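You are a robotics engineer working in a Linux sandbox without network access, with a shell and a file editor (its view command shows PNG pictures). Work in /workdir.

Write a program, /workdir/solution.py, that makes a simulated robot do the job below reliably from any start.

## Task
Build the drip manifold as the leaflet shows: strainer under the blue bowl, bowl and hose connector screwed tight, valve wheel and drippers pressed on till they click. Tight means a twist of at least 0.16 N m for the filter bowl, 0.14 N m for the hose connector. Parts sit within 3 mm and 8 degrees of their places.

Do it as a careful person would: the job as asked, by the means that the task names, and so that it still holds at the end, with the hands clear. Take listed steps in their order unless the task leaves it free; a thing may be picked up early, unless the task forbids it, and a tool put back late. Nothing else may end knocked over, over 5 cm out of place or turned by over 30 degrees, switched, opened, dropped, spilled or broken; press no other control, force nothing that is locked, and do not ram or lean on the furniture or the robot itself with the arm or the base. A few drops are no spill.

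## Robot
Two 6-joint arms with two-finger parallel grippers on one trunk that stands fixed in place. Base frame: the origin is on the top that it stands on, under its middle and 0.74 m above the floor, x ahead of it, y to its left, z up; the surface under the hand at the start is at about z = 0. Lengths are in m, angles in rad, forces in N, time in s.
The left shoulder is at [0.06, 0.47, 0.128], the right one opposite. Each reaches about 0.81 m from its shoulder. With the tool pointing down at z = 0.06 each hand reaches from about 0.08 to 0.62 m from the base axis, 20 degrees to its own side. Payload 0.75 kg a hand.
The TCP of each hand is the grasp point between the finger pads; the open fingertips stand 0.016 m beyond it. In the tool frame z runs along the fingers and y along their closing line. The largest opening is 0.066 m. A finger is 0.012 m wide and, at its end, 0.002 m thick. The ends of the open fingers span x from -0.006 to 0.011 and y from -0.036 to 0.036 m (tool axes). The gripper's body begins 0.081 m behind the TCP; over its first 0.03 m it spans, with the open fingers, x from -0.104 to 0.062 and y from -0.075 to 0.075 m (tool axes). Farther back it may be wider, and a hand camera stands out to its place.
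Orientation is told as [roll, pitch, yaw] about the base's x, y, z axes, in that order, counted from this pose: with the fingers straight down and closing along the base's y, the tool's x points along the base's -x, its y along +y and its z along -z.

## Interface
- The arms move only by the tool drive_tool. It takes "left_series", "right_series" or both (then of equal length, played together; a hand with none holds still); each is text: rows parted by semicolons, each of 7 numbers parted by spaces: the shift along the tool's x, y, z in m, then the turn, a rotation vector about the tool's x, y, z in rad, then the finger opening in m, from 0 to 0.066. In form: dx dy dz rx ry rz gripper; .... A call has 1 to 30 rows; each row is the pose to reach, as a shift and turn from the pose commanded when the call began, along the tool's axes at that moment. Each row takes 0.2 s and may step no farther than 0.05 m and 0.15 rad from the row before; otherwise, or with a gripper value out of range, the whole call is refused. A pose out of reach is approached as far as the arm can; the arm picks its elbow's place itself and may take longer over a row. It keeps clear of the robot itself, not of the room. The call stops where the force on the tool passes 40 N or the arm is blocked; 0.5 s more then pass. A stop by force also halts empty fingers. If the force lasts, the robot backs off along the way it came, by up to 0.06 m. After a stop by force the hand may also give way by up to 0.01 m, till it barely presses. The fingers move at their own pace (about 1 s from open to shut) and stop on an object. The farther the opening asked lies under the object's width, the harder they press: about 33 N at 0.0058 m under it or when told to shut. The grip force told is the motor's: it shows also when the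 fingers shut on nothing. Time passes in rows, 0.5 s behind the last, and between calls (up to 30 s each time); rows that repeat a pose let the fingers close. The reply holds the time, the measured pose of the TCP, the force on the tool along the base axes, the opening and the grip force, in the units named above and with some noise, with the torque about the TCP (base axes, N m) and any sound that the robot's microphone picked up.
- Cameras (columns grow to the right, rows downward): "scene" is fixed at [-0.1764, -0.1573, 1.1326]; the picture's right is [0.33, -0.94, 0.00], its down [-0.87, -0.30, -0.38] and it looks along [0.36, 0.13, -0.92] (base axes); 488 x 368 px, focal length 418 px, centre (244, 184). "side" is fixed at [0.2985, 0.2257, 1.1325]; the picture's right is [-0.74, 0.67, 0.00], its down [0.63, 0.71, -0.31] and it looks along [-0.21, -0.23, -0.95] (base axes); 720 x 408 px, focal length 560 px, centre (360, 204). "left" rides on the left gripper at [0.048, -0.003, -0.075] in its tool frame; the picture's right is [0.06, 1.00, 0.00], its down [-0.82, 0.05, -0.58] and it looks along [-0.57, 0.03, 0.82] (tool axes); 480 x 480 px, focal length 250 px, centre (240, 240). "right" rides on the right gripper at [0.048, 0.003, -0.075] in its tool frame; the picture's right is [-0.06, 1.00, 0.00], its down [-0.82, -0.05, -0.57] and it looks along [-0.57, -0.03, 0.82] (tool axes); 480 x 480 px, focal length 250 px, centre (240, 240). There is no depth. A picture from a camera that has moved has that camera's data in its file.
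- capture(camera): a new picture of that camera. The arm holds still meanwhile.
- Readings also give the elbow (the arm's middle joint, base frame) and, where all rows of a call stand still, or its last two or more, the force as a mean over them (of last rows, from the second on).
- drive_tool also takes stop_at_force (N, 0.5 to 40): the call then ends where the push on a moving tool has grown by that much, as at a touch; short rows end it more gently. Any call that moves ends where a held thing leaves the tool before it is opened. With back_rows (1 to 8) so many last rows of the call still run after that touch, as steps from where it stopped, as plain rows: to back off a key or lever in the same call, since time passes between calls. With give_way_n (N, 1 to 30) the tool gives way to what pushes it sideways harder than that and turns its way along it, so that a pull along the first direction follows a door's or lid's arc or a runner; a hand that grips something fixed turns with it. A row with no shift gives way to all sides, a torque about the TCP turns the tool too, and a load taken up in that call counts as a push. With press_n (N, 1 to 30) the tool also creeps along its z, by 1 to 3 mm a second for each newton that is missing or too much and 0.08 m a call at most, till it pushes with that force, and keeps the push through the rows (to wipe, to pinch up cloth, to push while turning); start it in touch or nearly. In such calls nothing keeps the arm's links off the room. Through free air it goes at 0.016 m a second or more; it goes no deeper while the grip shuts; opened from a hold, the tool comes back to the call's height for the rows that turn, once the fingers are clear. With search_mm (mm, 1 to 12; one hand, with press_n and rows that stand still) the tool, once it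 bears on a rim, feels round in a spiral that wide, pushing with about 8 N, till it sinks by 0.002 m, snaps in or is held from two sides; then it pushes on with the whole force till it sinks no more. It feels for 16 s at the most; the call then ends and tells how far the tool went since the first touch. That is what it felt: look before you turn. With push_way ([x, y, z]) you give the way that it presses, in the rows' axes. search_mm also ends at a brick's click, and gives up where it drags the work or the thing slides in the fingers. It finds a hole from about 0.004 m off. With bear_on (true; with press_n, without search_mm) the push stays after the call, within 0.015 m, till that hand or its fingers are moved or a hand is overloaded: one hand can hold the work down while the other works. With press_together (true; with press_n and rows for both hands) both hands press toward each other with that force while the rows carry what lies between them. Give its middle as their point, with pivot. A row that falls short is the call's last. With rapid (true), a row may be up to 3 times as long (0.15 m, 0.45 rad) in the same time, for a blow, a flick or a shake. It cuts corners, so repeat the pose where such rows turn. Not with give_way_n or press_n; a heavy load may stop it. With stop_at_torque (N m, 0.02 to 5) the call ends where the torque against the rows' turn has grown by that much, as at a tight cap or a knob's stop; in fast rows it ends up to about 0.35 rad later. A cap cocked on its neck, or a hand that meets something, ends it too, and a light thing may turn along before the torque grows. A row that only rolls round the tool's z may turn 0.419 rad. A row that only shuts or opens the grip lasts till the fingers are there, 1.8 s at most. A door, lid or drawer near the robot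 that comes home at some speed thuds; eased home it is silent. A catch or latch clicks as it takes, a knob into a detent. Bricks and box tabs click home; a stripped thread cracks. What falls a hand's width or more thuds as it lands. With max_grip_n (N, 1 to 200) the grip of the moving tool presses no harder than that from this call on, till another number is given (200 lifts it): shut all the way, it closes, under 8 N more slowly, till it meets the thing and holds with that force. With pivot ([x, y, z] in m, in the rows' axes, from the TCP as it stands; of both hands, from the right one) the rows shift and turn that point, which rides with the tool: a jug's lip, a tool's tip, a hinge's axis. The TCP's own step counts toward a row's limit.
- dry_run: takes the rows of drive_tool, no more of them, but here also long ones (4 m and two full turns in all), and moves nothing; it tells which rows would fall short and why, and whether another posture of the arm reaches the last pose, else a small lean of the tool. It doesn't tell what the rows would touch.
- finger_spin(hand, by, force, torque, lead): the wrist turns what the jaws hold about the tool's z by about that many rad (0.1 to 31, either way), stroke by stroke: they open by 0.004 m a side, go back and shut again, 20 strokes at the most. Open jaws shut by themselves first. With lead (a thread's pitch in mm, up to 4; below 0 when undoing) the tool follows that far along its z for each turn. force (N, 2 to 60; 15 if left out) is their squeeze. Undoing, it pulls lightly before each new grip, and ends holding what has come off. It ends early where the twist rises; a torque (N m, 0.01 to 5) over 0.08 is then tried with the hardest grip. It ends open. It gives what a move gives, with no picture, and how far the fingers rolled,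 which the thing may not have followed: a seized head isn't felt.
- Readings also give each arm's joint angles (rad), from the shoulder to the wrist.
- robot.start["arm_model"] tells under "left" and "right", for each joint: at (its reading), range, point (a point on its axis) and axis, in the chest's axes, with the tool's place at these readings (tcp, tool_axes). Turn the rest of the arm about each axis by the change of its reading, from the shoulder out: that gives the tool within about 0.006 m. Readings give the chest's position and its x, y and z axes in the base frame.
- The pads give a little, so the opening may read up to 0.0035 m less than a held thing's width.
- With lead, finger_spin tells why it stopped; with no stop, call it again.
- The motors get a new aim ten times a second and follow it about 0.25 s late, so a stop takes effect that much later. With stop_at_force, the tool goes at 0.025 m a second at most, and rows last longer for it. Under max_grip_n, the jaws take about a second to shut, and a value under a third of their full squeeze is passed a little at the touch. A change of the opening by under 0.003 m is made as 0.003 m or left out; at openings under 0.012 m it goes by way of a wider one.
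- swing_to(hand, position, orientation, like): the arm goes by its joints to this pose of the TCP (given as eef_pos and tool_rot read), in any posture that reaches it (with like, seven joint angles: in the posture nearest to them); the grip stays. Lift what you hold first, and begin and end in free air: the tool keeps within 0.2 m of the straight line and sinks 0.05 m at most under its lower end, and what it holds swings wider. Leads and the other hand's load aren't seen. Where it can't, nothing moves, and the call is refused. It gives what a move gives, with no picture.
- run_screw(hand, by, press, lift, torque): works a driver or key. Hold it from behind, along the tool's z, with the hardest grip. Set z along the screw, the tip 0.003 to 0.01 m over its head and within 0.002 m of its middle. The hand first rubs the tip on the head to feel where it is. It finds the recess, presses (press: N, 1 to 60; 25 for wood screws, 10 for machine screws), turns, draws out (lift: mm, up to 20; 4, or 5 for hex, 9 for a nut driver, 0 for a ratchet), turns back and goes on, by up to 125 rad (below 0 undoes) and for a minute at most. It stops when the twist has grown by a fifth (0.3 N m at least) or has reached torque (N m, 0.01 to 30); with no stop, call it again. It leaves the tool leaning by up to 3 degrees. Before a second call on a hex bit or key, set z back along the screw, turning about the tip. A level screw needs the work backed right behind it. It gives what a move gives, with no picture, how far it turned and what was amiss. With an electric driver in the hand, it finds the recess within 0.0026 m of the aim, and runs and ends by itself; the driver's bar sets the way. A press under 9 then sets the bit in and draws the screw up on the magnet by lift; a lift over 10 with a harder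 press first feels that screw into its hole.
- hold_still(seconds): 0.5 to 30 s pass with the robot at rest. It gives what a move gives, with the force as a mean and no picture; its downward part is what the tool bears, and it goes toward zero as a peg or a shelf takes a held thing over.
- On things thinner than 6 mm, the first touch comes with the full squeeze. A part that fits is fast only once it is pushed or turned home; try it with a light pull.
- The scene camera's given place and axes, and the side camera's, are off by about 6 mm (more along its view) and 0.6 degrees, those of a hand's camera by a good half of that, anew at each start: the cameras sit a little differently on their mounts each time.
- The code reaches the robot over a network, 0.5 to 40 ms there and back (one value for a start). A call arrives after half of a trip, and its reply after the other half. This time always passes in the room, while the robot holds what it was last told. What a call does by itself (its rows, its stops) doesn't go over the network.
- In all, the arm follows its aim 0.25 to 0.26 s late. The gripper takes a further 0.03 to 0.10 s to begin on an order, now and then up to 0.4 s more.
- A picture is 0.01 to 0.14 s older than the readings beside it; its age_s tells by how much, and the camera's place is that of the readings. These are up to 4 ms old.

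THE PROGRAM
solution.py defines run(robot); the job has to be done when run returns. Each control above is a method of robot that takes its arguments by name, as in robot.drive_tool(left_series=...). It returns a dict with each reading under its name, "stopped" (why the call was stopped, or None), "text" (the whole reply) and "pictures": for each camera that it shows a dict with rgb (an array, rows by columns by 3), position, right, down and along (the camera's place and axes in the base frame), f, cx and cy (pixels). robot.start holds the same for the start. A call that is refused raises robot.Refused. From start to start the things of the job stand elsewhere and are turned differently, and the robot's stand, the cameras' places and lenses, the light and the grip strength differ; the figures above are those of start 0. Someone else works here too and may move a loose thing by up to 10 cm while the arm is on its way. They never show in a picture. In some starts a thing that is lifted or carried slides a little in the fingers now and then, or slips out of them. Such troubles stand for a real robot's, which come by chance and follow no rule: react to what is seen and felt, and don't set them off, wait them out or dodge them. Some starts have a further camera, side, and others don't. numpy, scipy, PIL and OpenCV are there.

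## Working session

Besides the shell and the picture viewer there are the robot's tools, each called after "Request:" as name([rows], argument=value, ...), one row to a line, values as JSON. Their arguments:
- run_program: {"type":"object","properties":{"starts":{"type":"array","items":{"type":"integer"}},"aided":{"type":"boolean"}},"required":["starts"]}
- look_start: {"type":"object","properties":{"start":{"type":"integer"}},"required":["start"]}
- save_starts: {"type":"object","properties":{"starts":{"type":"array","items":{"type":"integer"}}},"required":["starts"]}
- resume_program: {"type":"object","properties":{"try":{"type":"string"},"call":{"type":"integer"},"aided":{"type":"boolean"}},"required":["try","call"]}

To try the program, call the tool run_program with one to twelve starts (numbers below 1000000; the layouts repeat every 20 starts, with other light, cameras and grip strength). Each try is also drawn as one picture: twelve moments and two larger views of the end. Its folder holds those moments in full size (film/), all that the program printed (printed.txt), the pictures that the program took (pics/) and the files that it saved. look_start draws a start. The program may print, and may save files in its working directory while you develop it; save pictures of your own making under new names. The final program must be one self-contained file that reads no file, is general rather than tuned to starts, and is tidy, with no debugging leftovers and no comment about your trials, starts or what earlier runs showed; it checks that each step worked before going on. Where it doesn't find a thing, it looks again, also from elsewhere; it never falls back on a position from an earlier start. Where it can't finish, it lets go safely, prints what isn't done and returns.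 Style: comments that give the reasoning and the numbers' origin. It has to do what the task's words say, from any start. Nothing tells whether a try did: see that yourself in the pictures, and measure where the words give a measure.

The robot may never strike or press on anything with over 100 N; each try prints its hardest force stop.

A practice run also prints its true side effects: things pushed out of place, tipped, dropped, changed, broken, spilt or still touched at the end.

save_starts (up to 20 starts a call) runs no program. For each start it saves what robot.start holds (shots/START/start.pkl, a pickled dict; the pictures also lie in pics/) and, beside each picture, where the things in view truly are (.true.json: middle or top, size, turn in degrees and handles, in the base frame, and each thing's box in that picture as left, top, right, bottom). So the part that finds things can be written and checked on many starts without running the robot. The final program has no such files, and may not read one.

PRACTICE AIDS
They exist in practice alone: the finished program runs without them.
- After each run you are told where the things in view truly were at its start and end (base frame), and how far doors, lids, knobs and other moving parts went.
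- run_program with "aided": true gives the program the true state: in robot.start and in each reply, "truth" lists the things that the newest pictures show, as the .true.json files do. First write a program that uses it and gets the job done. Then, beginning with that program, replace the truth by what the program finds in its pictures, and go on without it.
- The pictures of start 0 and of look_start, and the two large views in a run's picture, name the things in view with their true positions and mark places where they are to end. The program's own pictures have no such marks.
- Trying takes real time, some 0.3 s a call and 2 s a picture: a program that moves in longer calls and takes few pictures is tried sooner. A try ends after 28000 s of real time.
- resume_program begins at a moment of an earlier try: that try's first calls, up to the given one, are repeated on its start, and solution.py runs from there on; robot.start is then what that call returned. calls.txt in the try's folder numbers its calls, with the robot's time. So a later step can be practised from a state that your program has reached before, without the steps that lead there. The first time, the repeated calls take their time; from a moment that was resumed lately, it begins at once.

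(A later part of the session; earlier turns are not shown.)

```bash
cd /workdir && cat src/20_vision.py
```

```text
# ----------------------------------------------------------------------------------------------
# Vision: predict the outlines of known shapes in a picture, and move the shapes (or the camera)
# till the outlines lie on the picture's edges.
# ----------------------------------------------------------------------------------------------

class View:
    """A picture and the pose of its camera (x right, y down, z along the view)."""

    def __init__(self, picture):
        self.rgb = picture["rgb"]
        self.focal = picture["f"]
        self.centre = np.array([picture["cx"], picture["cy"]]) - 0.5  # pixels count from their middles
        axes = np.stack([picture["right"], picture["down"], picture["along"]], 1)
        self.pose = frame(picture["position"], Rotation.from_matrix(axes).as_matrix())
        self.smooth = cv2.GaussianBlur(self.rgb.astype(np.float32), (0, 0), 0.6)
        self.hidden = np.zeros(self.rgb.shape[:2], np.uint8)
        self.slope_cache = {}

    def local(self, points):
        return (points - self.pose[:3, 3]) @ self.pose[:3, :3]

    def pixels(self, points):
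        p = self.local(points)
        return self.centre + self.focal * p[..., :2] / np.maximum(p[..., 2:], 1e-3)

    def rays(self, pixels):
        flat = (pixels - self.centre) / self.focal
        return unit(np.concatenate([flat, np.ones_like(flat[..., :1])], -1) @ self.pose[:3, :3].T)

    def on_level(self, pixels, height):
        rays = self.rays(pixels)
        return self.pose[:3, 3] + rays * (height - self.pose[2, 3]) / np.minimum(rays[..., 2:], -1e-3)

    def shows(self, points, border=4):
        uv = self.pixels(points)
        size = np.array(self.rgb.shape[1::-1])
        inside = (self.local(points)[..., 2] > 0.02) & ((uv > border) & (uv < size - 1 - border)).all(-1)
        index = np.clip(uv.round().astype(int), 0, size - 1)
        return inside & (self.hidden[index[..., 1], index[..., 0]] == 0)

    def flow(self, points, pivot):
        """Pixels that the points move for each unit of a twist about the pivot: n x 2 x 6."""
        p = self.local(points)
        R = self.pose[:3, :3]
        shift = self.focal / p[:, 2, None, None] * (R.T[:2] - (p[:, :2] / p[:, 2:])[..., None] * R[:, 2])
        return np.concatenate([shift, np.cross((points - pivot)[:, None], shift)], 2)

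    def slopes(self, blur):
        """Gradients of the log colours, scaled so that a step edge gives its own height."""
        if blur not in self.slope_cache:
            log = cv2.GaussianBlur(np.log(self.smooth + DARK), (0, 0), blur)
            both = np.concatenate([np.gradient(log, axis=1), np.gradient(log, axis=0)], 2)
            self.slope_cache[blur] = both * (2.5 * blur + 1) * (self.hidden[..., None] == 0)
        return self.slope_cache[blur]

    def hide_fingers(self, tool, opening):
        """Masks each finger, and its knuckle, which stands out over the front edge."""
        front, tip, heel = FINGER[0], FINGER[2], FINGER[5]
        knuckle = MM * np.array([(21.8, 5, -38), (21.8, 31, -38)])
        beyond = [(0, 0.1, -0.06), (-0.04, 0.006, -0.07)]
        for side in (1, -1):
            for outline in ([front, tip + (0, 0.0015, 0), tip, FINGER[3], heel, beyond[1], beyond[0]],
                            [*knuckle, beyond[0], beyond[1]]):
                corners = (np.array(outline) + (0, opening / 2, 0)) * (1, side, 1)
                cv2.fillPoly(self.hidden, [self.pixels(placed(tool, corners)).round().astype(np.int32)], 1)
        self.hidden = cv2.dilate(self.hidden, np.ones((7, 7), np.uint8))


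def solids(bodies):
    """The bodies' cones and boxes in the base frame, each with the index of its body."""
    cones, boxes = [np.zeros((0, 12))], []
    for i, body in enumerate(bodies):
        c, R = body.cones, body.pose[:3, :3]
        cones.append(np.c_[placed(body.pose, c[:, :3]), c[:, 3:6] @ R.T, c[:, 6:], np.full(len(c), i)])
        boxes += [(R, placed(body.pose, middle), half, stuff, i) for middle, half, stuff in body.boxes]
    return np.vstack(cones), boxes


def cast(eye, rays, cones, boxes):
    """Distance, stuff and body of what each ray meets first; the bench is body -1."""
    miss = 99.0
    hits = [np.where(rays[:, 2] < -1e-3, eye[2] / np.maximum(-rays[:, 2], 1e-3), miss - 1)[:, None]]
    with np.errstate(all="ignore"):
        offset, axis = eye - cones[:, :3], cones[:, 3:6]
        z0, r0, z1, r1 = cones[:, 6:10].T
        eye_z, ray_z = (offset * axis).sum(1), rays @ axis.T
        # Squared distance from the axis along the ray: a t^2 + 2 b t + c.
        a, b, c = 1 - ray_z ** 2, rays @ offset.T - eye_z * ray_z, (offset ** 2).sum(1) - eye_z ** 2
        taper = (r1 - r0) / (z1 - z0)
        eye_r = r0 + taper * (eye_z - z0)
        a2, b2 = a - (taper * ray_z) ** 2, b - eye_r * taper * ray_z
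        t = (-b2 - np.sqrt(b2 ** 2 - a2 * (c - eye_r ** 2))) / a2
        z = eye_z + t * ray_z
        nearest = np.where((z >= z0) & (z <= z1) & (t > 0), t, miss)
        for z, r in ((z0, r0), (z1, r1)):
            t = (z - eye_z) / ray_z
            nearest = np.where((t > 0) & (t < nearest) & ((a * t + 2 * b) * t + c <= r * r), t, nearest)
        hits.append(nearest)
        for R, middle, half, _, _ in boxes:
            start, way = (eye - middle) @ R, rays @ R
            t1, t2 = (-half - start) / way, (half - start) / way
            enter, leave = np.minimum(t1, t2).max(1), np.maximum(t1, t2).min(1)
            hits.append(np.where((enter < leave) & (enter > 0), enter, miss)[:, None])
    hits = np.hstack(hits)
    first = hits.argmin(1)
    stuff = np.r_[STUFF["bench"], cones[:, 10], [b[3] for b in boxes]].astype(int)
    owner = np.r_[-1, cones[:, 11], [b[4] for b in boxes]].astype(int)
    return hits[np.arange(len(rays)), first], stuff[first], owner[first]


def creases(eye, cones, boxes, step):
    """Points and tangents on everything that could show as an edge: rims, flanks and box edges."""
    found, last_rim = [], None

    def add(points, tangents, owner):
        found.append(np.c_[points, np.broadcast_to(tangents, points.shape), np.full(len(points), owner)])

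    def spread(n):
        return (np.arange(n)[:, None] + 0.5) / max(n, 1)

    for cone in cones:
        origin, axis, (z0, r0, z1, r1), owner = cone[:3], cone[3:6], cone[6:10], cone[11]
        eye_z = (eye - origin) @ axis
        to_eye = eye - origin - eye_z * axis
        near, side = unit(to_eye), np.cross(axis, unit(to_eye))
        for z, r in ((z0, r0), (z1, r1)):
            if last_rim != (*origin, z, r):
                last_rim = (*origin, z, r)
                angle = 2 * np.pi * spread(max(16, int(2 * np.pi * r / step)))
                cos, sin = np.cos(angle), np.sin(angle)
                add(origin + z * axis + r * (cos * near + sin * side), cos * side - sin * near, owner)
        taper = (r1 - r0) / (z1 - z0)
        cos = np.clip((r0 + taper * (eye_z - z0)) / (np.linalg.norm(to_eye) + 1e-9), -1, 1)
        u = spread(int(np.ceil((z1 - z0) / step / 1.5)))
        for sin in np.sqrt(1 - cos ** 2) * np.array([-1, 1]):
            out = cos * near + sin * side
            add(origin + (z0 + u * (z1 - z0)) * axis + (r0 + u * (r1 - r0)) * out, axis + taper * out, owner)
    for R, middle, half, stuff, owner in boxes:
        for k in range(3):
            u = 2 * spread(int(half[k] / step)) - 1
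            for signs in ((1, 1), (1, -1), (-1, 1), (-1, -1)):
                corners = np.roll(np.c_[u, np.tile(signs, (len(u), 1))], k, axis=1)
                if stuff == STUFF["slab"]:  # its foot is lost in its own shadow
                    corners = corners[corners[:, 2] > -1]
                add(middle + (corners * half) @ R.T, R[:, k], owner)
    found = np.vstack(found)
    return found[:, :3], unit(found[:, 3:6]), found[:, 6].astype(int)


class Edges:
    """Points of an outline, with the change of log colour expected along each one's normal."""

    def __init__(self, view, points, tangents, owner):
        self.points, self.owner = points, owner
        self.pixels = view.pixels(points)
        along = unit(view.pixels(points + 1e-4 * tangents) - self.pixels)
        self.normals = np.c_[-along[:, 1], along[:, 0]]
        self.weights = np.zeros((len(points), 3))

    def keep(self, which):
        for name, values in vars(self).items():
            setattr(self, name, values[which])

    def expect(self, before, after):
        """Weights that turn the expected change into 1. Where the hues differ, brightness counts
        little, because shading and shadows change it."""
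        change = LOG_COLOURS[after] - LOG_COLOURS[before]
        grey = change.mean(1, keepdims=True)
        hue = change - grey
        weights = hue + grey * np.where(np.linalg.norm(hue, axis=1, keepdims=True) > 0.25, 0.1, 1)
        self.weights = weights / (weights * change).sum(1, keepdims=True)


def outline(view, bodies, others=(), step=0.002):
    """The edges of the bodies that the view should show; the others only hide things."""
    eye = view.pose[:3, 3]
    points, tangents, owner = creases(eye, *solids(bodies), step)
    seen = view.shows(points)
    edges = Edges(view, points[seen], tangents[seen], owner[seen])
    # An edge is usable where the stuff changes right at it and then stays so for 2 px either way.
    probes = edges.pixels + np.array([-0.15, 0.15, -2, 2])[:, None, None] * edges.normals
    distance, stuff, _ = cast(eye, view.rays(probes.reshape(-1, 2)), *solids([*bodies, *others]))
    distance, stuff = distance.reshape(4, -1), stuff.reshape(4, -1)
    in_front = np.abs(distance[:2].min(0) - np.linalg.norm(edges.points - eye, axis=1)) < 0.004
    usable = in_front & (stuff[0] != stuff[1]) & (stuff[0] == stuff[2]) & (stuff[1] == stuff[3])
    edges.keep(usable)
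    edges.expect(stuff[0, usable], stuff[1, usable])
    return edges


def finger_outline(view, tool, opening):
    points, tangents = [], []
    for side in (1, -1):
        corners = placed(tool, (FINGER + (0, opening / 2, 0)) * (1, side, 1))
        for i, start, end, n in ((0, 0.45, 0.97, 22), (2, 0.25, 0.85, 8), (3, 0.04, 0.96, 16),
                                 (4, 0.04, 0.85, 16)):
            way = corners[i + 1] - corners[i]
            points.append(corners[i] + np.linspace(start, end, n)[:, None] * way)
            tangents.append(np.tile(side * unit(way), (n, 1)))
    points = np.vstack(points)
    edges = Edges(view, points, np.vstack(tangents), np.zeros(len(points), int))
    edges.expect(np.full(len(points), STUFF["black"]), np.full(len(points), STUFF["steel"]))
    return edges


def measure(view, edges, reach):
    """How far along its normal (px) the best matching edge lies from each point; NaN for none."""
    along = np.arange(-reach - 2, reach + 2.01, 0.5)
    line = edges.pixels[:, None] + along[:, None] * edges.normals[:, None]
    sideways = edges.normals[:, None, ::-1] * (1, -1)
    colours = np.mean([cv2.remap(view.smooth, (line + k * sideways).astype(np.float32), None, cv2.INTER_LINEAR,
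                                 borderMode=cv2.BORDER_REPLICATE) for k in (-1, 0, 1)], 0)
    log = np.log(colours + DARK)
    match, along = ((log[:, 4:] - log[:, :-4]) * edges.weights[:, None]).sum(2), along[2:-2]
    peak = np.pad((match[:, 1:-1] >= match[:, :-2]) & (match[:, 1:-1] > match[:, 2:]), ((0, 0), (1, 1)))
    score = np.where(peak & (match > 0.15), np.minimum(match, 0.8) * np.exp(-0.8 * (along / reach) ** 2), 0)
    best = score.argmax(1)
    # Logarithms pull an edge toward its dark side, so its exact place comes from the plain colours.
    index = np.clip(best[:, None] + np.arange(-2, 7), 0, colours.shape[1] - 1)
    near = np.take_along_axis(colours, index[..., None], 1)
    rise = np.maximum((np.diff(near, axis=1) * (near[:, -1:] - near[:, :1])).sum(2), 0) ** 2 + 1e-9
    offset = along[best] + rise @ (0.5 * np.arange(8) - 1.75) / rise.sum(1)
    return np.where(score.max(1) > 0, offset, np.nan)


def rough_guesses(view, edges, flow, count):
    """Searches the unknowns (each of unit spread) for values that lay the edges onto the picture's:
    a swarm of guesses, of which the best are scattered ever less on an ever sharper picture."""
    rng = np.random.default_rng(0)
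    some = rng.permutation(len(flow))[:160]
    flow = flow[some].reshape(-1, flow.shape[2])
    weights = (edges.normals[some, :, None] * edges.weights[some, None]).reshape(-1, 6).astype(np.float32)
    _, spread, basis = np.linalg.svd(flow / np.sqrt(len(some)), full_matrices=False)
    basis, spread = basis[spread > 0.2], spread[spread > 0.2]
    swarm = 1.2 * rng.standard_normal((2400, len(spread)))
    for blur in (5, 3, 3, 2, 1.2):
        pixels = edges.pixels[some] + (swarm @ basis @ flow.T).reshape(len(swarm), -1, 2)
        u, v = np.clip(pixels.round().astype(int), 0, np.array(view.rgb.shape[1::-1]) - 1).transpose(2, 0, 1)
        match = np.clip(np.einsum("gnc,nc->gn", view.slopes(blur)[v, u], weights), 0, 0.7).mean(1)
        best = swarm[np.argsort(0.002 * (swarm ** 2).sum(1) - match)[:40]]
        scatter = np.minimum(0.5, 0.7 * blur / spread) * rng.random((1000, 1))
        swarm = np.vstack([best, np.tile(best, (25, 1)) + scatter * rng.standard_normal((1000, len(spread)))])
    guesses = []
    for guess in best:
        if len(guesses) < count and all(np.linalg.norm((guess - g) * spread) > 4 for g in guesses):
            guesses.append(guess)
    return [guess @ basis for guess in guesses]


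class Fit:
    """Moves bodies, or the view itself, till the outline lies on the picture's edges.

    movers: bodies in the order of the outline's owners, and then perhaps the view.
    spread: their stacked twists for one standard deviation of each unknown.
    """
    EDGE_NOISE = 2.0  # px; one point is good to 0.3 px, but its neighbours share its error

    def __init__(self, view, movers, spread, predict, tries=2):
        self.view, self.movers, self.spread, self.predict = view, movers, spread, predict
        self.before = [mover.pose for mover in movers]
        nothing = np.zeros(spread.shape[1])
        edges, flow = self.linearised(nothing)
        results = [self.refined(nothing, (5, 3, 2))]
        unsure = len(flow) > 10 and np.sqrt((flow ** 2).sum((1, 2)).mean()) > 3
        if unsure and tries and results[0][2].mean() < 0.8:
            results += [self.refined(guess, (6, 4, 3, 2)) for guess in rough_guesses(view, edges, flow, tries)]
        self.values, self.covariance, self.good, self.edges = max(
            results, key=lambda r: r[2].sum() * r[2].sum() / (len(r[2]) + 1) - 0.5 * r[0] @ r[0])
        self.apply(self.values)

    def apply(self, values):
        for mover, pose, twist in zip(self.movers, self.before, (self.spread @ values).reshape(-1, 6)):
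            mover.pose = twisted(pose, twist)

    def undo(self):
        self.apply(0 * self.values)

    def linearised(self, values):
        self.apply(values)
        edges = self.predict()
        flows = []
        for i, mover in enumerate(self.movers):
            share = -1 if mover is self.view else (edges.owner == i)[:, None, None]
            flows.append(share * self.view.flow(edges.points, mover.pose[:3, 3]))
        return edges, np.concatenate(flows, 2) @ self.spread

    def refined(self, values, reaches):
        information = prior = np.eye(len(values))
        for reach in reaches:
            edges, flow = self.linearised(values)
            if not len(flow):
                return values, prior, np.zeros(0, bool), edges
            offset = measure(self.view, edges, reach)
            found = ~np.isnan(offset)
            slope, offset = np.einsum("ni,nik->nk", edges.normals, flow), np.nan_to_num(offset)
            step = 0 * values
            for scale in np.geomspace(0.7 * reach, max(0.5, 0.2 * reach), 6):  # outliers fade out
                weight = found / (self.EDGE_NOISE * (1 + ((offset - slope @ step) / scale) ** 2)) ** 2
                information = prior + slope.T @ (weight[:, None] * slope)
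                step = np.linalg.solve(information, slope.T @ (weight * offset) - values)
            values = values + step
        return values, np.linalg.inv(information), found & (np.abs(offset - slope @ step) < 1.2), edges

    def matches(self, owner=None):
        """How many of the expected edge points were found, and what share of them that is."""
        good = self.good if owner is None else self.good[self.edges.owner == owner]
        return int(good.sum()), good.sum() / max(len(good), 1)
```

```bash
cd /workdir && cat src/30_arm.py src/40_world.py
```

```text
# ----------------------------------------------------------------------------------------------
# An arm: where its hand truly is, and how to bring it somewhere in spite of friction.
# ----------------------------------------------------------------------------------------------

JOINTS = [0, 1, 3, 4, 5, 6]  # the readings list seven joints, of which the third is fixed

# Spread of what the readings don't know of an arm. The task gives "some millimetres and 2 to 6
# degrees"; comparing camera poses with readings shows most of that to be offsets of the joints.
ARM_ERRORS = np.r_[0.02, 0.02, 0.02, 0.04, 0.035, 0.03,  # joint offsets
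                   0.004, 0.004, 0.004, 0.008, 0.008,  # shift and tilt of the foot
                   0.0004, 0.0004, 0.0004, 0.005, 0.005, 0.003,  # what is left of the camera's mount
                   0.03, 0.03, 0.03]  # sag of shoulder, elbow and wrist for each m of overhang
PLAY = np.r_[[0.0004] * 3, [0.003] * 3]  # what that model leaves from one pose to the next


class Chain:
    """The arm's kinematics, as robot.start gives them."""

    def __init__(self, model, chest):
        self.zero = np.array(model["at"])[JOINTS]
        self.limits = np.array(model["range"])[JOINTS]
        self.points = placed(chest, np.array(model["point"])[JOINTS])
        self.axes = unit(np.array(model["axis"])[JOINTS] @ chest[:3, :3].T)
        self.tool = chest @ frame(model["tcp"], Rotation.from_matrix(np.transpose(model["tool_axes"])).as_matrix())
        self.shoulder = self.points[1]

    def forward(self, q):
        """The tool's pose, and a point on each joint's axis and that axis."""
        R, t = np.eye(3), np.zeros(3)
        points, axes = np.empty((6, 3)), np.empty((6, 3))
        for j in range(6):
            points[j], axes[j] = R @ self.points[j] + t, R @ self.axes[j]
            R = R @ turn(self.axes[j] * (q[j] - self.zero[j]))
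            t = points[j] - R @ self.points[j]
        return frame(t, R) @ self.tool, points, axes

    def jacobian(self, q):
        tool, points, axes = self.forward(q)
        return np.vstack([np.cross(axes, tool[:3, 3] - points).T, axes.T])


class Arm:
    # A joint rests anywhere in a band round its aim (aim less reading, rad). The band's middle is
    # the sag; its width is the friction, measured in slow sweeps and learnt anew at each reversal.
    SAG = np.array([0, -0.0115, -0.0065, 0, 0, 0])
    FRICTION = np.array([0.007, 0.022, 0.018, 0.010, 0.012, 0.010])

    def __init__(self, robot, side):
        self.robot, self.side = robot, side
        start = robot.start
        chest = frame(start["chest position"], Rotation.from_matrix(np.transpose(start["chest axes"])).as_matrix())
        self.chain = Chain(start["arm_model"][side], chest)
        self.errors = np.zeros(len(ARM_ERRORS))
        self.bias = np.zeros(6)  # what the last picture showed beyond the model
        self.mount = None  # the camera in the tool frame
        self.friction = self.FRICTION.copy()
        self.held = None
        self.read(start)
        self.aim = self.q + self.SAG
        self.opening = FULLY_OPEN

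    def read(self, reply):
        self.reply = reply
        self.width = reply[self.side + "_width"]
        axes = Rotation.from_euler("xyz", reply[self.side + "_tool_rot"]).as_matrix() @ FINGERS_DOWN
        self.reading = frame(reply[self.side + "_eef_pos"], axes)
        # Angles are told in steps of 0.1 degree but the position to 0.1 mm, so all are combined.
        q = np.array(reply[self.side + "_joint angles"])[JOINTS]
        weight = np.array([8, 8, 8, 1, 1, 1])
        slope = np.vstack([weight[:, None] * self.chain.jacobian(q), np.eye(6)])
        gap = np.r_[weight * twist_to(self.chain.forward(q)[0], self.reading), np.zeros(6)]
        self.q = q + np.linalg.lstsq(slope, gap, rcond=None)[0]

    def modelled(self, q, errors=None):
        errors = self.errors if errors is None else errors
        tool, points, axes = self.chain.forward(q)
        overhang = -np.cross(axes, placed(tool, (0, 0, -0.11)) - points)[:, 2]
        true_q = q + errors[:6]
        true_q[[1, 2, 4]] += errors[17:] * overhang[[1, 2, 4]]
        foot = frame(self.chain.shoulder)
        foot = twisted(foot, np.r_[errors[6:11], 0]) @ inverse(foot)
        return foot @ self.chain.forward(true_q)[0] @ twisted(np.eye(4), errors[11:17])

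    def pose_at(self, q):
        return twisted(self.modelled(q), self.bias)

    @property
    def pose(self):
        return self.pose_at(self.q)

    def joints_for(self, pose, near=None):
        """The readings at which the hand truly has this pose, or None if it is out of reach."""
        if near is None:  # elbow up, facing the place, wrist turned the short way
            facing = heading(pose[:3, 3] - 0.2 * pose[:3, 2] - self.chain.shoulder)
            near = np.array([facing, 0, 1.9, 0, 1.25, wrapped(facing - heading(pose[:3, 1]) + np.pi / 2)])
        q = np.array(near)
        for _ in range(25):
            gap = twist_to(self.pose_at(q), pose)
            if np.abs(gap).max() < 2e-5:
                inside = (q > self.chain.limits[:, 0] + 0.06) & (q < self.chain.limits[:, 1] - 0.06)
                return q if inside.all() else None
            step = np.linalg.lstsq(self.chain.jacobian(q), gap, rcond=1e-3)[0]
            q += step / max(1, np.abs(step).max() / 0.5)
        return None

    def send(self, aims, **options):
        """One drive_tool call through these joint aims, with the present opening."""
        start = inverse(self.chain.forward(self.aim)[0])
        rows = []
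        for aim in aims:
            step = start @ self.chain.forward(aim)[0]
            rows.append(" ".join(f"{v:.6f}" for v in (*step[:3, 3], *rotvec(step[:3, :3]), self.opening)))
        reply = self.robot.drive_tool(**{self.side + "_series": "; ".join(rows)}, **options)
        self.aim = np.array(aims[-1])
        self.read(reply)
        if "commanded pose is now the measured one" in reply["text"]:
            self.aim = self.q.copy()
        return reply

    def follow(self, path, free=True, **options):
        """Drives through joint angles, a row each, with each joint's aim leading by its friction.
        A free move, which touches nothing, also shows where in its band each joint now rests."""
        start = anchor = self.q
        start_lead = lead = self.aim - self.q - self.SAG
        aims = []
        for q in path:
            # Under 0.4 mrad (0.15 mm at the hand) a joint is left where it sticks. The last tenth
            # of the friction is left out, because a joint that overshoots has to turn back again.
            moves = np.abs(q - anchor) > 0.0004
            edge = np.sign(q - anchor) * self.friction / 2
            lead = np.where(moves & (np.abs(edge - lead) > 0.2 * self.friction), 0.8 * edge, lead)
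            anchor = np.where(moves, q, anchor)
            aims.append(anchor + self.SAG + lead)
        reply = self.send(aims, **options)
        if free and not reply["stopped"]:
            travel = np.abs(path - start).max(0)
            slid = (np.abs(self.q - start) > 0.0005) | (travel > 0.02)
            stuck = ~slid & (travel > 0.0008)
            edge, rest = np.sign(lead) * self.friction / 2, self.aim - self.q - self.SAG
            # Over a long way the sag changes too much to tell the friction from it.
            crossed = slid & (start_lead * np.sign(lead) < -0.45 * self.friction) & (travel.max() < 0.15)
            friction = np.where(crossed, (self.friction + np.abs(rest - start_lead)) / 2, self.friction)
            self.friction = np.clip(friction * np.where(stuck, 1.1, 1), 0.3 * self.FRICTION, 3 * self.FRICTION)
            rest = np.clip(rest, -self.friction / 2, self.friction / 2)
            rest = np.where(slid, np.sign(lead) * self.friction / 2, np.where(stuck, edge / 2, rest))
            self.aim = self.q + self.SAG + rest
        return reply

    def line_to(self, pose, step):
        """Joint angles along the straight line to a pose, easing in and out; None if it leaves the reach."""
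        start = self.pose
        twist = twist_to(start, pose)
        rows = int(np.ceil(1.5 * max(np.linalg.norm(twist[:3]) / step, np.linalg.norm(twist[3:]) / 0.1, 0.1)))
        path = [self.q]
        for u in np.linspace(0, 1, rows + 1)[1:]:
            path.append(self.joints_for(twisted(start, twist * u * u * (3 - 2 * u)), path[-1]))
            if path[-1] is None:
                return None
        return np.array(path[1:] + path[-1:])  # the last row twice, to come to rest

    def run(self, path, **options):
        for first in range(0, len(path), 30):
            reply = self.follow(path[first:first + 30], **options)
            if reply["stopped"]:
                break
        return reply

    def glide(self, pose, step=0.025, **options):
        return self.run(self.line_to(pose, step), **options)

    def miss(self, pose):
        """How far the fingertips are from a pose; a degree counts as much as 0.9 mm."""
        twist = twist_to(self.pose, pose)
        return max(np.linalg.norm(twist[:3]), 0.05 * np.linalg.norm(twist[3:]))

    def settle(self, pose, within=0.0004, step=0.025):
        for _ in range(6):
            if self.miss(pose) < within:
                break
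            self.glide(pose, step)
        return self.miss(pose)

    def jaws(self, opening, **options):
        self.opening = opening
        return self.send([self.aim], **options)


# ----------------------------------------------------------------------------------------------
# What is known of the bench. One Kalman filter holds both arms' errors and the places of the
# manifold and the board; each hand picture that shows one of the two improves all of them.
# ----------------------------------------------------------------------------------------------

class World:
    def __init__(self, robot):
        self.robot = robot
        self.arms = [Arm(robot, "left"), Arm(robot, "right")]
        self.manifold, self.board = self.fixtures = manifold_body(), board_body()
        self.parts = parts_in_order()
        # Square root of the covariance: the arms' errors, then x, y and yaw of each fixture.
        self.spread = np.diag(np.r_[ARM_ERRORS, ARM_ERRORS, [0.015, 0.015, 0.05] * 2])
        for arm in self.arms:
            self.find_mount(arm, robot.start["pictures"][arm.side])

    def find_mount(self, arm, picture):
        """The camera sits some mm off its given place; the fingers' outline in its picture tells where."""
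        view = View(picture)
        view.pose = inverse(arm.reading) @ view.pose
        spread = np.diag([0.0035, 0.003, 0.005, 0.004, 0.003, 0.004])
        fit = Fit(view, [view], spread, lambda: finger_outline(view, np.eye(4), arm.width), tries=3)
        arm.mount = view.pose
        return fit.matches()[1]

    def bodies(self):
        for arm in self.arms:
            if arm.held:
                arm.held.pose = arm.pose @ arm.held.in_hand
        return [body for body in (*self.fixtures, *self.parts) if body.pose is not None]

    def look(self, arm):
        """Takes a hand picture and corrects the arm by it; view.located tells whether that worked."""
        view = View(self.robot.capture(camera=arm.side)["pictures"][arm.side])
        return self.register(arm, view)

    def register(self, arm, view):
        tool = arm.modelled(arm.q)
        view.pose = tool @ arm.mount
        view.hide_fingers(tool, arm.width)
        n = len(ARM_ERRORS)
        own = self.arms.index(arm) * n + np.arange(n)
        # Twists of manifold, board and camera for each unknown of the filter and of this pose's play.
        effect = np.zeros((18, len(self.spread) + 6))
        effect[[0, 1, 5, 6, 7, 11], 2 * n + np.arange(6)] = 1
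        for i, nudge in zip(own, 1e-5 * np.eye(n)):
            effect[12:, i] = twist_to(view.pose, arm.modelled(arm.q, arm.errors + nudge) @ arm.mount) / 1e-5
        effect[12:, -6:] = np.eye(6)
        effect[12:15, -3:] = np.cross(np.eye(3), view.pose[:3, 3] - tool[:3, 3]).T
        spread = np.c_[effect[:, :-6] @ self.spread, effect[:, -6:] * PLAY]

        def predict():
            if arm.held:
                arm.held.pose = view.pose @ inverse(arm.mount) @ arm.held.in_hand
            return outline(view, self.fixtures, others)

        others = self.bodies()[2:]
        fit = view.fit = Fit(view, [*self.fixtures, view], spread, predict)
        count, share = fit.matches()
        view.located = count >= 30 and share > 0.55
        if view.located:
            change = self.spread @ fit.values[:-6]
            for i, each in enumerate(self.arms):
                each.errors = each.errors + change[i * n:(i + 1) * n]
            self.spread = self.spread @ np.linalg.cholesky(fit.covariance[:-6, :-6])
            arm.bias = twist_to(arm.modelled(arm.q), view.pose @ inverse(arm.mount))
        else:
            fit.undo()
            arm.bias = np.zeros(6)
        return view

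    def fit_part(self, view, part, spread, tries=2):
        others = [body for body in self.bodies() if body is not part]
        return Fit(view, [part], spread, lambda: outline(view, [part], others, 0.0012), tries)

    def see_standing(self, view, part, doubt):
        fit = self.fit_part(view, part, np.eye(6)[:, :3] * (doubt, doubt, 0.0003))
        return fit

    def see_held(self, view, arm):
        part, tool = arm.held, arm.pose
        self.bodies()
        x, y, z = tool[:3, :3].T
        arm_of = part.position - placed(tool, (0, 0, FINGER_TIP - 0.003))
        spread = np.c_[np.r_[x, 0 * x] * 0.002, np.r_[y, 0 * y] * 0.0005, np.r_[z, 0 * z] * 0.002,
                       np.r_[np.cross(y, arm_of), y] * 0.05, np.r_[np.cross(x, arm_of), x] * 0.02]
        others = [body for body in self.bodies() if body is not part]
        fit = Fit(view, [part], spread, lambda: outline(view, [part], others, 0.0012))
        part.in_hand = inverse(tool) @ part.pose
        return fit
```

```bash
cd /workdir && cat exp/dbg.py exp/e4.py; cat mont.py crop.py
```

```text
# ======== experiment helpers
import pickle, time
np.set_printoptions(suppress=True, linewidth=200, precision=2)
class Logged:
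    def __init__(s, r):
        s._r = r; s.start = r.start; s.Refused = r.Refused; s.log = [('start', {}, r.start)]; s.truth = r.start.get('truth')
    def __getattr__(s, n):
        def f(**kw):
            o = getattr(s._r, n)(**kw); s.log.append((n, kw, o))
            if o.get('truth'): s.truth = o['truth']
            return o
        return f
    def save(s): pickle.dump(s.log, open('log.pkl', 'wb'))
NPIC = [0]
def draw(view, fits, name, k=2):
    im = cv2.resize(((view.rgb / 255.) ** .7 * 255).astype(np.uint8), None, fx=k, fy=k, interpolation=cv2.INTER_CUBIC)
    m = cv2.resize(view.hidden, None, fx=k, fy=k, interpolation=cv2.INTER_NEAREST)
    cv2.drawContours(im, cv2.findContours(m, cv2.RETR_LIST, cv2.CHAIN_APPROX_SIMPLE)[0], -1, (255, 255, 0), 1)
    for f in fits:
        for p, g in zip(view.pixels(f.edges.points), f.good):
            cv2.circle(im, tuple(((p + 0.5) * k * 16 - 8).astype(int)), 16, (0, 255, 0) if g else (255, 0, 0), -1, cv2.LINE_AA, 4)
    NPIC[0] += 1
    cv2.imwrite(f'd{NPIC[0]:03d}_{name}.jpg', im[..., ::-1])
def seed_truth(w, truth, boardpose):
    used = []
    for t in truth:
        if t['name'] == 'drip manifold': w.manifold.pose = frame([*t['centre'][:2], 0], turn(np.radians(t['yaw']) * UP))
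        for p in w.parts:
            if p.name == t['name'] and p.pose is None:
                p.pose = frame([*t['centre'][:2], t['foot_top_z'][0]]); break
    w.board.pose = frame([*boardpose[:2], 0], turn(boardpose[2] * UP))
def tell(r, name):
    return [(t['centre'], t['tilt'], t['yaw'], t['foot_top_z']) for t in r.truth if t['name'] == name]
def state(a, tag=''):
    o = a.reply; s = a.side; P = a.pose
    print(f"{tag} t={o['clock']:.1f} p", P[:3, 3] * 1000, 'z', np.degrees(P[:2, 2]), 'F', o[s + '_wrist_force'], 'M', o[s + '_moment'], 'w', o[s + '_width'], o[s + '_gripper_force'], o['stopped'])
def extra(o):
    return ' | '.join(l for l in o['text'].split('\n') if not l.startswith(('left_', 'right_', 'clock', 'chest')))
def inhand(p): 
    T = p.in_hand
    return f'foot {T[:3, 3] * 1000} axis {np.degrees(T[:2, 2])}'
def look(w,a,tag,part=None,doubt=0.004):
    v=w.look(a); fits=[v.fit]; s=''
    if a.held:
        f=w.see_held(v,a); fits.append(f); s=f'held {f.matches()} {inhand(a.held)} foot at {a.held.position*1000}'
    elif part is not None:
        f=w.see_standing(v,part,doubt); fits.append(f); s=f'part {f.matches()} {part.position*1000}'
    print('look',tag,v.located,v.fit.matches()[0],round(v.fit.matches()[1],2),'bias',a.bias[:3]*1000,s)
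    draw(v,fits,tag); return v
def settle(a,T,tag,within=0.0004,step=0.025):
    out=[]
    for i in range(6):
        if a.miss(T)<within: break
        a.glide(T,step); out.append(round(a.miss(T)*1000,2))
    print('settle',tag,out,'fr',a.friction*1000)
def seat_pose(w,p): return placed(w.manifold.pose,p.seat)
def run(robot):
    r=Logged(robot)
    try: body(r)
    finally: r.save()
def body(r):
    w=World(r); seed_truth(w,r.truth,(0.103,0.201,1.497)); a=w.arms[0]; p=w.parts[2]
    a.glide(frame((0.17,0.15,0.2),tool_axes(-1.3,0.0)),0.035); look(w,a,'s1')
    a.glide(frame((0.17,0.02,0.16),tool_axes(-1.5,0.0)),0.035); look(w,a,'s2')
    R=tool_axes(-1.64)
    T=frame(p.position+(0,0,0.085),R); settle(a,T,'hover',0.002); look(w,a,'hover',p)
    T=frame(p.position+(0,0,0.05),R); settle(a,T,'low',0.001); look(w,a,'low',p,0.002)
    T=frame(p.position+(0,0,p.grip_height+FINGER_TIP),R); settle(a,T,'grip'); look(w,a,'grip',p,0.002)
    state(a,'before'); o=a.jaws(0.0); state(a,'gripped'); print(extra(o))
    p.in_hand=inverse(a.pose)@p.pose; a.held=p; print(inhand(p)); look(w,a,'gripped'); print(tell(r,p.name))
    a.glide(shifted(a.pose,(0,0,0.03))); state(a,'lift'); look(w,a,'lift'); print(tell(r,p.name))
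    a.glide(shifted(a.pose,(0,0,0.06)))
    R=tool_axes(heading(-w.manifold.pose[:3,0])+np.pi)
    def over(h):
        s=seat_pose(w,p); s[2]=p.rim+h
        return frame(s-R@p.in_hand[:3,3],R)
    settle(a,over(0.02),'over',0.002); look(w,a,'over20'); print(tell(r,p.name))
    settle(a,over(0.008),'over8',0.0005); look(w,a,'over8')
    settle(a,over(0.003),'over3',0.0004); look(w,a,'over3'); print(tell(r,p.name))
    for h in (0.0,-0.002,-0.004,-0.006,-0.008):
        o=a.glide(over(h),free=False); w.bodies(); state(a,f'h={h}'); print('   foot',(p.position-seat_pose(w,p))*1000,extra(o))
    look(w,a,'down'); print(tell(r,p.name))
    o=r.finger_spin(hand='left',by=1.5,force=15,lead=2); a.read(o); state(a,'spin'); print(o['text'])
    a.held=None; look(w,a,'spun'); print(tell(r,p.name))
    for i in range(3):
        o=r.finger_spin(hand='left',by=6,force=15,lead=2,torque=0.2); a.read(o); state(a,'spin'); print(extra(o),a.q)
        look(w,a,'spun'); print(tell(r,p.name))
import sys,cv2,numpy as np
# usage: mont.py out cols scale files...
out,cols,sc=sys.argv[1],int(sys.argv[2]),float(sys.argv[3])
ims=[]
for f in sys.argv[4:]:
    im=cv2.imread(f); im=cv2.resize(im,None,fx=sc,fy=sc,interpolation=cv2.INTER_CUBIC if sc>1 else cv2.INTER_AREA)
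    cv2.putText(im,f.split('/')[-1][:-4],(5,15),0,0.5,(0,255,255),1); ims.append(im)
H=max(i.shape[0] for i in ims);W=max(i.shape[1] for i in ims)
rows=-(-len(ims)//cols)
g=np.zeros((rows*H,cols*W,3),np.uint8)
for k,i in enumerate(ims): g[k//cols*H:k//cols*H+i.shape[0],k%cols*W:k%cols*W+i.shape[1]]=i
cv2.imwrite(out,g)
import sys,cv2,numpy as np
# crop.py out cols size scale file:x:y ...
out,cols,S,k=sys.argv[1],int(sys.argv[2]),int(sys.argv[3]),float(sys.argv[4])
ims=[]
for a in sys.argv[5:]:
    f,x,y=a.split(':'); im=cv2.imread(f); im=cv2.copyMakeBorder(im,S,S,S,S,0); x=int(x)+S;y=int(y)+S
    c=im[y-S//2:y+S//2,x-S//2:x+S//2]; c=cv2.resize(((c/255.)**0.8*255).astype(np.uint8),None,fx=k,fy=k,interpolation=cv2.INTER_CUBIC)
    cv2.putText(c,f.split('/')[-1][:-4],(5,15),0,0.5,(0,255,255),1); ims.append(c)
while len(ims)%cols: ims.append(ims[0]*0)
cv2.imwrite(out,np.vstack([np.hstack(ims[i:i+cols]) for i in range(0,len(ims),cols)]))
```

View /workdir/start0/pics/000_scene.png

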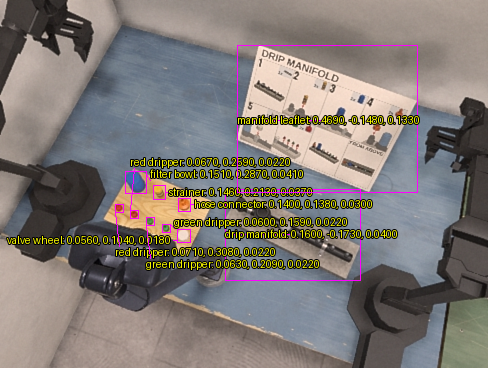

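View /workdir/start0/pics/000_side.png

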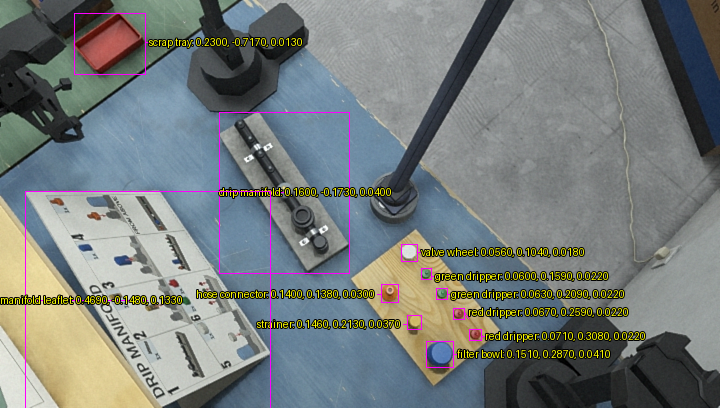

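```bash
cd /workdir && cat exp/e5.py exp/a5.py exp/a5b.py exp/jl.py; ls runs/006_start0 runs/007_start0; python -c "
import pickle
s=pickle.load(open('shots/0/start.pkl','rb'))
print(s.keys()); print(s['text'][:1500]); 
for k,v in s['arm_model']['left'].items(): print(k,v)
"; ls shots/0 shots/0/pics; cat shots/0/pics/*side.true.json | head -c 3000
```

```text
def run(robot):
    r=Logged(robot); out=[]
    try: body(r,out)
    finally: pickle.dump(out,open('out.pkl','wb'))
def body(r,out):
    a=Arm(r,'right')
    for P in ((0.17,-0.25,0.16),(0.18,-0.06,0.15)):
        a.glide(frame(P,tool_axes(1.3)),0.03)
        base=a.q+a.SAG; W=np.array([.008,.03,.018,.012,.012,.012])
        def go(aims,tag):
            a.send(aims); out.append((tag,a.aim.copy(),a.q.copy()))
        go([base]*3,'rest'); go([base]*3,'rest')
        us=np.r_[np.linspace(0,1.2,13),np.linspace(1.2,-1.2,25)[1:],np.linspace(-1.2,1.2,25)[1:]]
        for u in us: go([base+u*W],'ramp')
        for k in range(3):
            for u0,u1 in ((1.2,-1.2),(-1.2,1.2)):
                n=(2,6,15)[k]; go([base+u*W for u in np.linspace(u0,u1,n+1)[1:]]+[base+u1*W],f'sweep{n}')
        rng=np.random.default_rng(1)
        for amp,n,rep in ((1.2,8,1),(1.2,16,1),(1.0,8,2)):
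            for k in range(4):
                go([base+rng.choice([-1.2,1.2],6)*W]*3,'off')
                go([base+W*amp*(1-i/n)*(-1)**i for i in range(n) for _ in range(rep)]+[base],f'dither{amp}_{n}_{rep}')
import pickle,numpy as np,sys,cv2
np.set_printoptions(suppress=True,linewidth=220,precision=1,floatmode='fixed',sign=' ')
img=np.full((4*330,6*300,3),255,np.uint8)
for si,s in enumerate((0,23)):
    O=pickle.load(open(f'runs/007_start{s}/out.pkl','rb')); h=len(O)//2
    for pi,part in enumerate((O[:h],O[h:])):
        b=part[0][1]
        R=np.array([np.r_[a-b,q-b] for t,a,q in part if t=='ramp'])*1000
        for j in range(6):
            k=3.5 if j==1 else 5.5 if j==2 else 8
            pts=np.c_[j*300+150+k*R[:,j],(si*2+pi)*330+165-k*(R[:,6+j]-R[:,6+j].mean())].astype(np.int32)
            cv2.polylines(img,[pts],False,(200,0,0),1)
            for p in pts: cv2.circle(img,tuple(p),2,(0,0,255),-1)
        print('start',s,'pose',pi)
        for i,(t,a,q) in enumerate(part):
            if t not in('ramp','off') or i in (14,38,62): print(f'{t:16s}',(a-q)*1000)
cv2.imwrite('view/a.png',img)
import pickle,numpy as np,sys
np.set_printoptions(suppress=True,linewidth=220,precision=1,floatmode='fixed',sign=' ',formatter={'float':lambda x:f'{x:5.1f}'})
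O=pickle.load(open(f'runs/007_start0/out.pkl','rb')); h=len(O)//2
for part in (O[1:63],):
    for (t0,a0,q0),(t,a,q) in zip(part,part[1:]): print((a-a0)*1000,(q-q0)*1000,(a-q)*1000)
import sys; sys.path.insert(0,'/workdir/exp')
from lib import *
np.set_printoptions(suppress=True,linewidth=220,precision=1,floatmode='fixed',sign=' ')
L=pickle.load(open(f'/workdir/runs/{sys.argv[1]}/log.pkl','rb')); side=sys.argv[2]
class R: pass
r=R(); r.start=L[0][2]; a=Arm(r,side); cmd=a.chain.forward(a.aim)[0]; aim=a.aim.copy()
def ik(T,q):
    for _ in range(10): q=q+np.linalg.solve(a.chain.jacobian(q),twist_to(a.chain.forward(q)[0],T))
    return q
for i,(n,k,o) in enumerate(L):
    if n=='drive_tool' and side+'_series' in k:
        rows=np.array([[float(v) for v in x.split()] for x in k[side+'_series'].split(';')])
        q0=a.q.copy(); a0=aim.copy()
        for row in rows: T=cmd@frame(row[:3],turn(row[3:6])); aim=ik(T,aim)
        cmd=T; a.read(o); a.q=np.array(o[side+"_joint angles"])[JOINTS]
        print(f'{i:3d} {len(rows):2d} daim',(aim-a0)*1000,'dq',(a.q-q0)*1000,'e',(aim-a.q)*1000, 'dp',(cmd[:3,3]-a.reading[:3,3])*1000)
    elif n=='capture' and k['camera']==side:
        v=View(o['pictures'][side]); 
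        if 'm0' not in globals(): m0=inverse(Arm(r,side).reading)@View(r.start['pictures'][side]).pose
        print('      capture drift',twist_to(a.reading,v.pose@inverse(m0))*1000)
runs/006_start0:
calls.txt
d001_s1.jpg
d002_s2.jpg
d003_hover.jpg
d004_low.jpg
d005_grip.jpg
d006_gripped.jpg
d007_lift.jpg
d008_over20.jpg
d009_over8.jpg
d010_over3.jpg
d011_down.jpg
d012_spun.jpg
d013_spun.jpg
d014_spun.jpg
d015_spun.jpg
film
film.png
log.pkl
pics
printed.txt
solution.py

runs/007_start0:
calls.txt
film
film.png
out.pkl
pics
printed.txt
solution.py
dict_keys(['stopped', 'text', 'clock', 'left_eef_pos', 'left_tool_rot', 'left_wrist_force', 'left_moment', 'left_width', 'left_gripper_force', 'left_joint angles', 'left_elbow', 'right_eef_pos', 'right_tool_rot', 'right_wrist_force', 'right_moment', 'right_width', 'right_gripper_force', 'right_joint angles', 'right_elbow', 'chest position', 'chest axes', 'pictures', 'arm_model'])
clock: 0.0
left_eef_pos: [0.3094, 0.4465, 0.3424]
left_tool_rot: [0.004, 0.01, -0.001]
left_wrist_force: [0.1, 0.2, 0.6]
left_moment: [-0.05, -0.02, 0.01]
left_width: 0.066
left_gripper_force: 0.1
left_joint angles: [0.096, -0.283, 0.0, 1.482, -0.002, 1.955, 0.094]
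left_elbow: [0.0329, 0.4729, 0.4328]
right_eef_pos: [0.3954, -0.4701, 0.2035]
right_tool_rot: [-0.002, 0.011, 0.002]
right_wrist_force: [-0.4, -0.6, 1.0]
right_moment: [-0.01, 0.02, 0.05]
right_width: 0.066
right_gripper_force: 0.1
right_joint angles: [0.002, -0.068, 0.0, 1.733, -0.002, 1.489, -0.002]
right_elbow: [0.099, -0.4699, 0.4311]
chest position: [-0.0, -0.0001, 0.128]
chest axes: [[1.0, 0.0, 0.0], [0.0, 1.0, 0.0], [0.0, 0.0, 1.0]]
at [0.09599, -0.28327, 0.0, 1.48109, -0.00244, 1.95477, 0.0946]
range [[-3.05433, 3.05433], [-1.81514, 1.22173], [0.0, 0.0], [0.03491, 3.10669], [-3.05433, 3.05433], [-1.8326, 2.19911], [-3.05433, 3.05433]]
point [[0.06, 0.47, -0.048], [0.06, 0.47, 0.0], [0.06, 0.47, 0.0], [0.0334, 0.4726, 0.3047], [0.2188, 0.4547, 0.3776], [0.3115, 0.4458, 0.414], [0.3104, 0.4461, 0.3093]]
axis [[0.0, 0.0, -1.0], [0.0959, 0.9954, 0.0], [0.0, 0.0, 0.0], [0.0959, 0.9954, 0.0], [-0.9269, 0.0893, -0.3644], [0.095, 0.9955, 0.0023], [0.0106, -0.0033, 0.9999]]
slides [False, False, False, False, False, False, False]
tcp [0.3095, 0.4464, 0.2143]
tool_axes [[-1.0, -0.0004, 0.0098], [-0.0003, 1.0, 0.0033], [-0.0098, 0.0033, -0.9999]]
shots/0:
pics
start.pkl

shots/0/pics:
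000_left.json
000_left.png
000_left.true.json
000_right.json
000_right.png
000_right.true.json
000_scene.json
000_scene.png
000_scene.true.json
000_side.json
000_side.png
000_side.true.json
{"time_s": 0.0, "things": [{"name": "drip manifold", "centre": [0.16, -0.173, 0.04], "size": [0.36, 0.1, 0.08], "yaw": -98.0, "tilt": 0, "foot_top_z": [0.0, 0.08], "box": [219, 112, 349, 273]}, {"name": "strainer", "centre": [0.146, 0.213, 0.037], "size": [0.022, 0.022, 0.056], "yaw": 86.0, "tilt": 0, "foot_top_z": [0.009, 0.065], "box": [407, 315, 421, 329]}, {"name": "filter bowl", "centre": [0.151, 0.287, 0.041], "size": [0.046, 0.046, 0.064], "yaw": 86.0, "tilt": 0, "foot_top_z": [0.009, 0.073], "box": [426, 341, 453, 367]}, {"name": "hose connector", "centre": [0.14, 0.138, 0.03], "size": [0.034, 0.034, 0.042], "yaw": 86.0, "tilt": 0, "foot_top_z": [0.009, 0.051], "box": [381, 284, 398, 302]}, {"name": "valve wheel", "centre": [0.056, 0.104, 0.018], "size": [0.032, 0.032, 0.018], "yaw": 86.0, "tilt": 0, "foot_top_z": [0.009, 0.027], "box": [401, 244, 417, 261]}, {"name": "red dripper", "centre": [0.071, 0.308, 0.022], "size": [0.02, 0.02, 0.025], "yaw": 86.0, "tilt": 0, "foot_top_z": [0.009, 0.034], "box": [469, 329, 481, 340]}, {"name": "green dripper", "centre": [0.063, 0.209, 0.022], "size": [0.02, 0.02, 0.025], "yaw": 86.0, "tilt": 0, "foot_top_z": [0.009, 0.034], "box": [436, 288, 447, 299]}, {"name": "green dripper", "centre": [0.06, 0.159, 0.022], "size": [0.02, 0.02, 0.025], "yaw": 86.0, "tilt": 0, "foot_top_z": [0.009, 0.034], "box": [421, 268, 431, 279]}, {"name": "red dripper", "centre": [0.067, 0.259, 0.022], "size": [0.02, 0.02, 0.025], "yaw": 86.0, "tilt": 0, "foot_top_z": [0.009, 0.034], "box": [453, 308, 464, 319]}, {"name": "manifold leaflet", "centre": [0.469, -0.148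, 0.133], "size": [0.42, 0.193, 0.265], "yaw": -95.0, "tilt": 0, "foot_top_z": [0.0, 0.265], "box": [25, 191, 270, 408]}, {"name": "scrap tray", "centre": [0.23, -0.717, 0.013], "size": [0.095, 0.13, 0.025], "yaw": -89.0, "tilt": 0, "foot_top_z": [0.0, 0.025], "box": [74, 13, 145, 74]}]}
```

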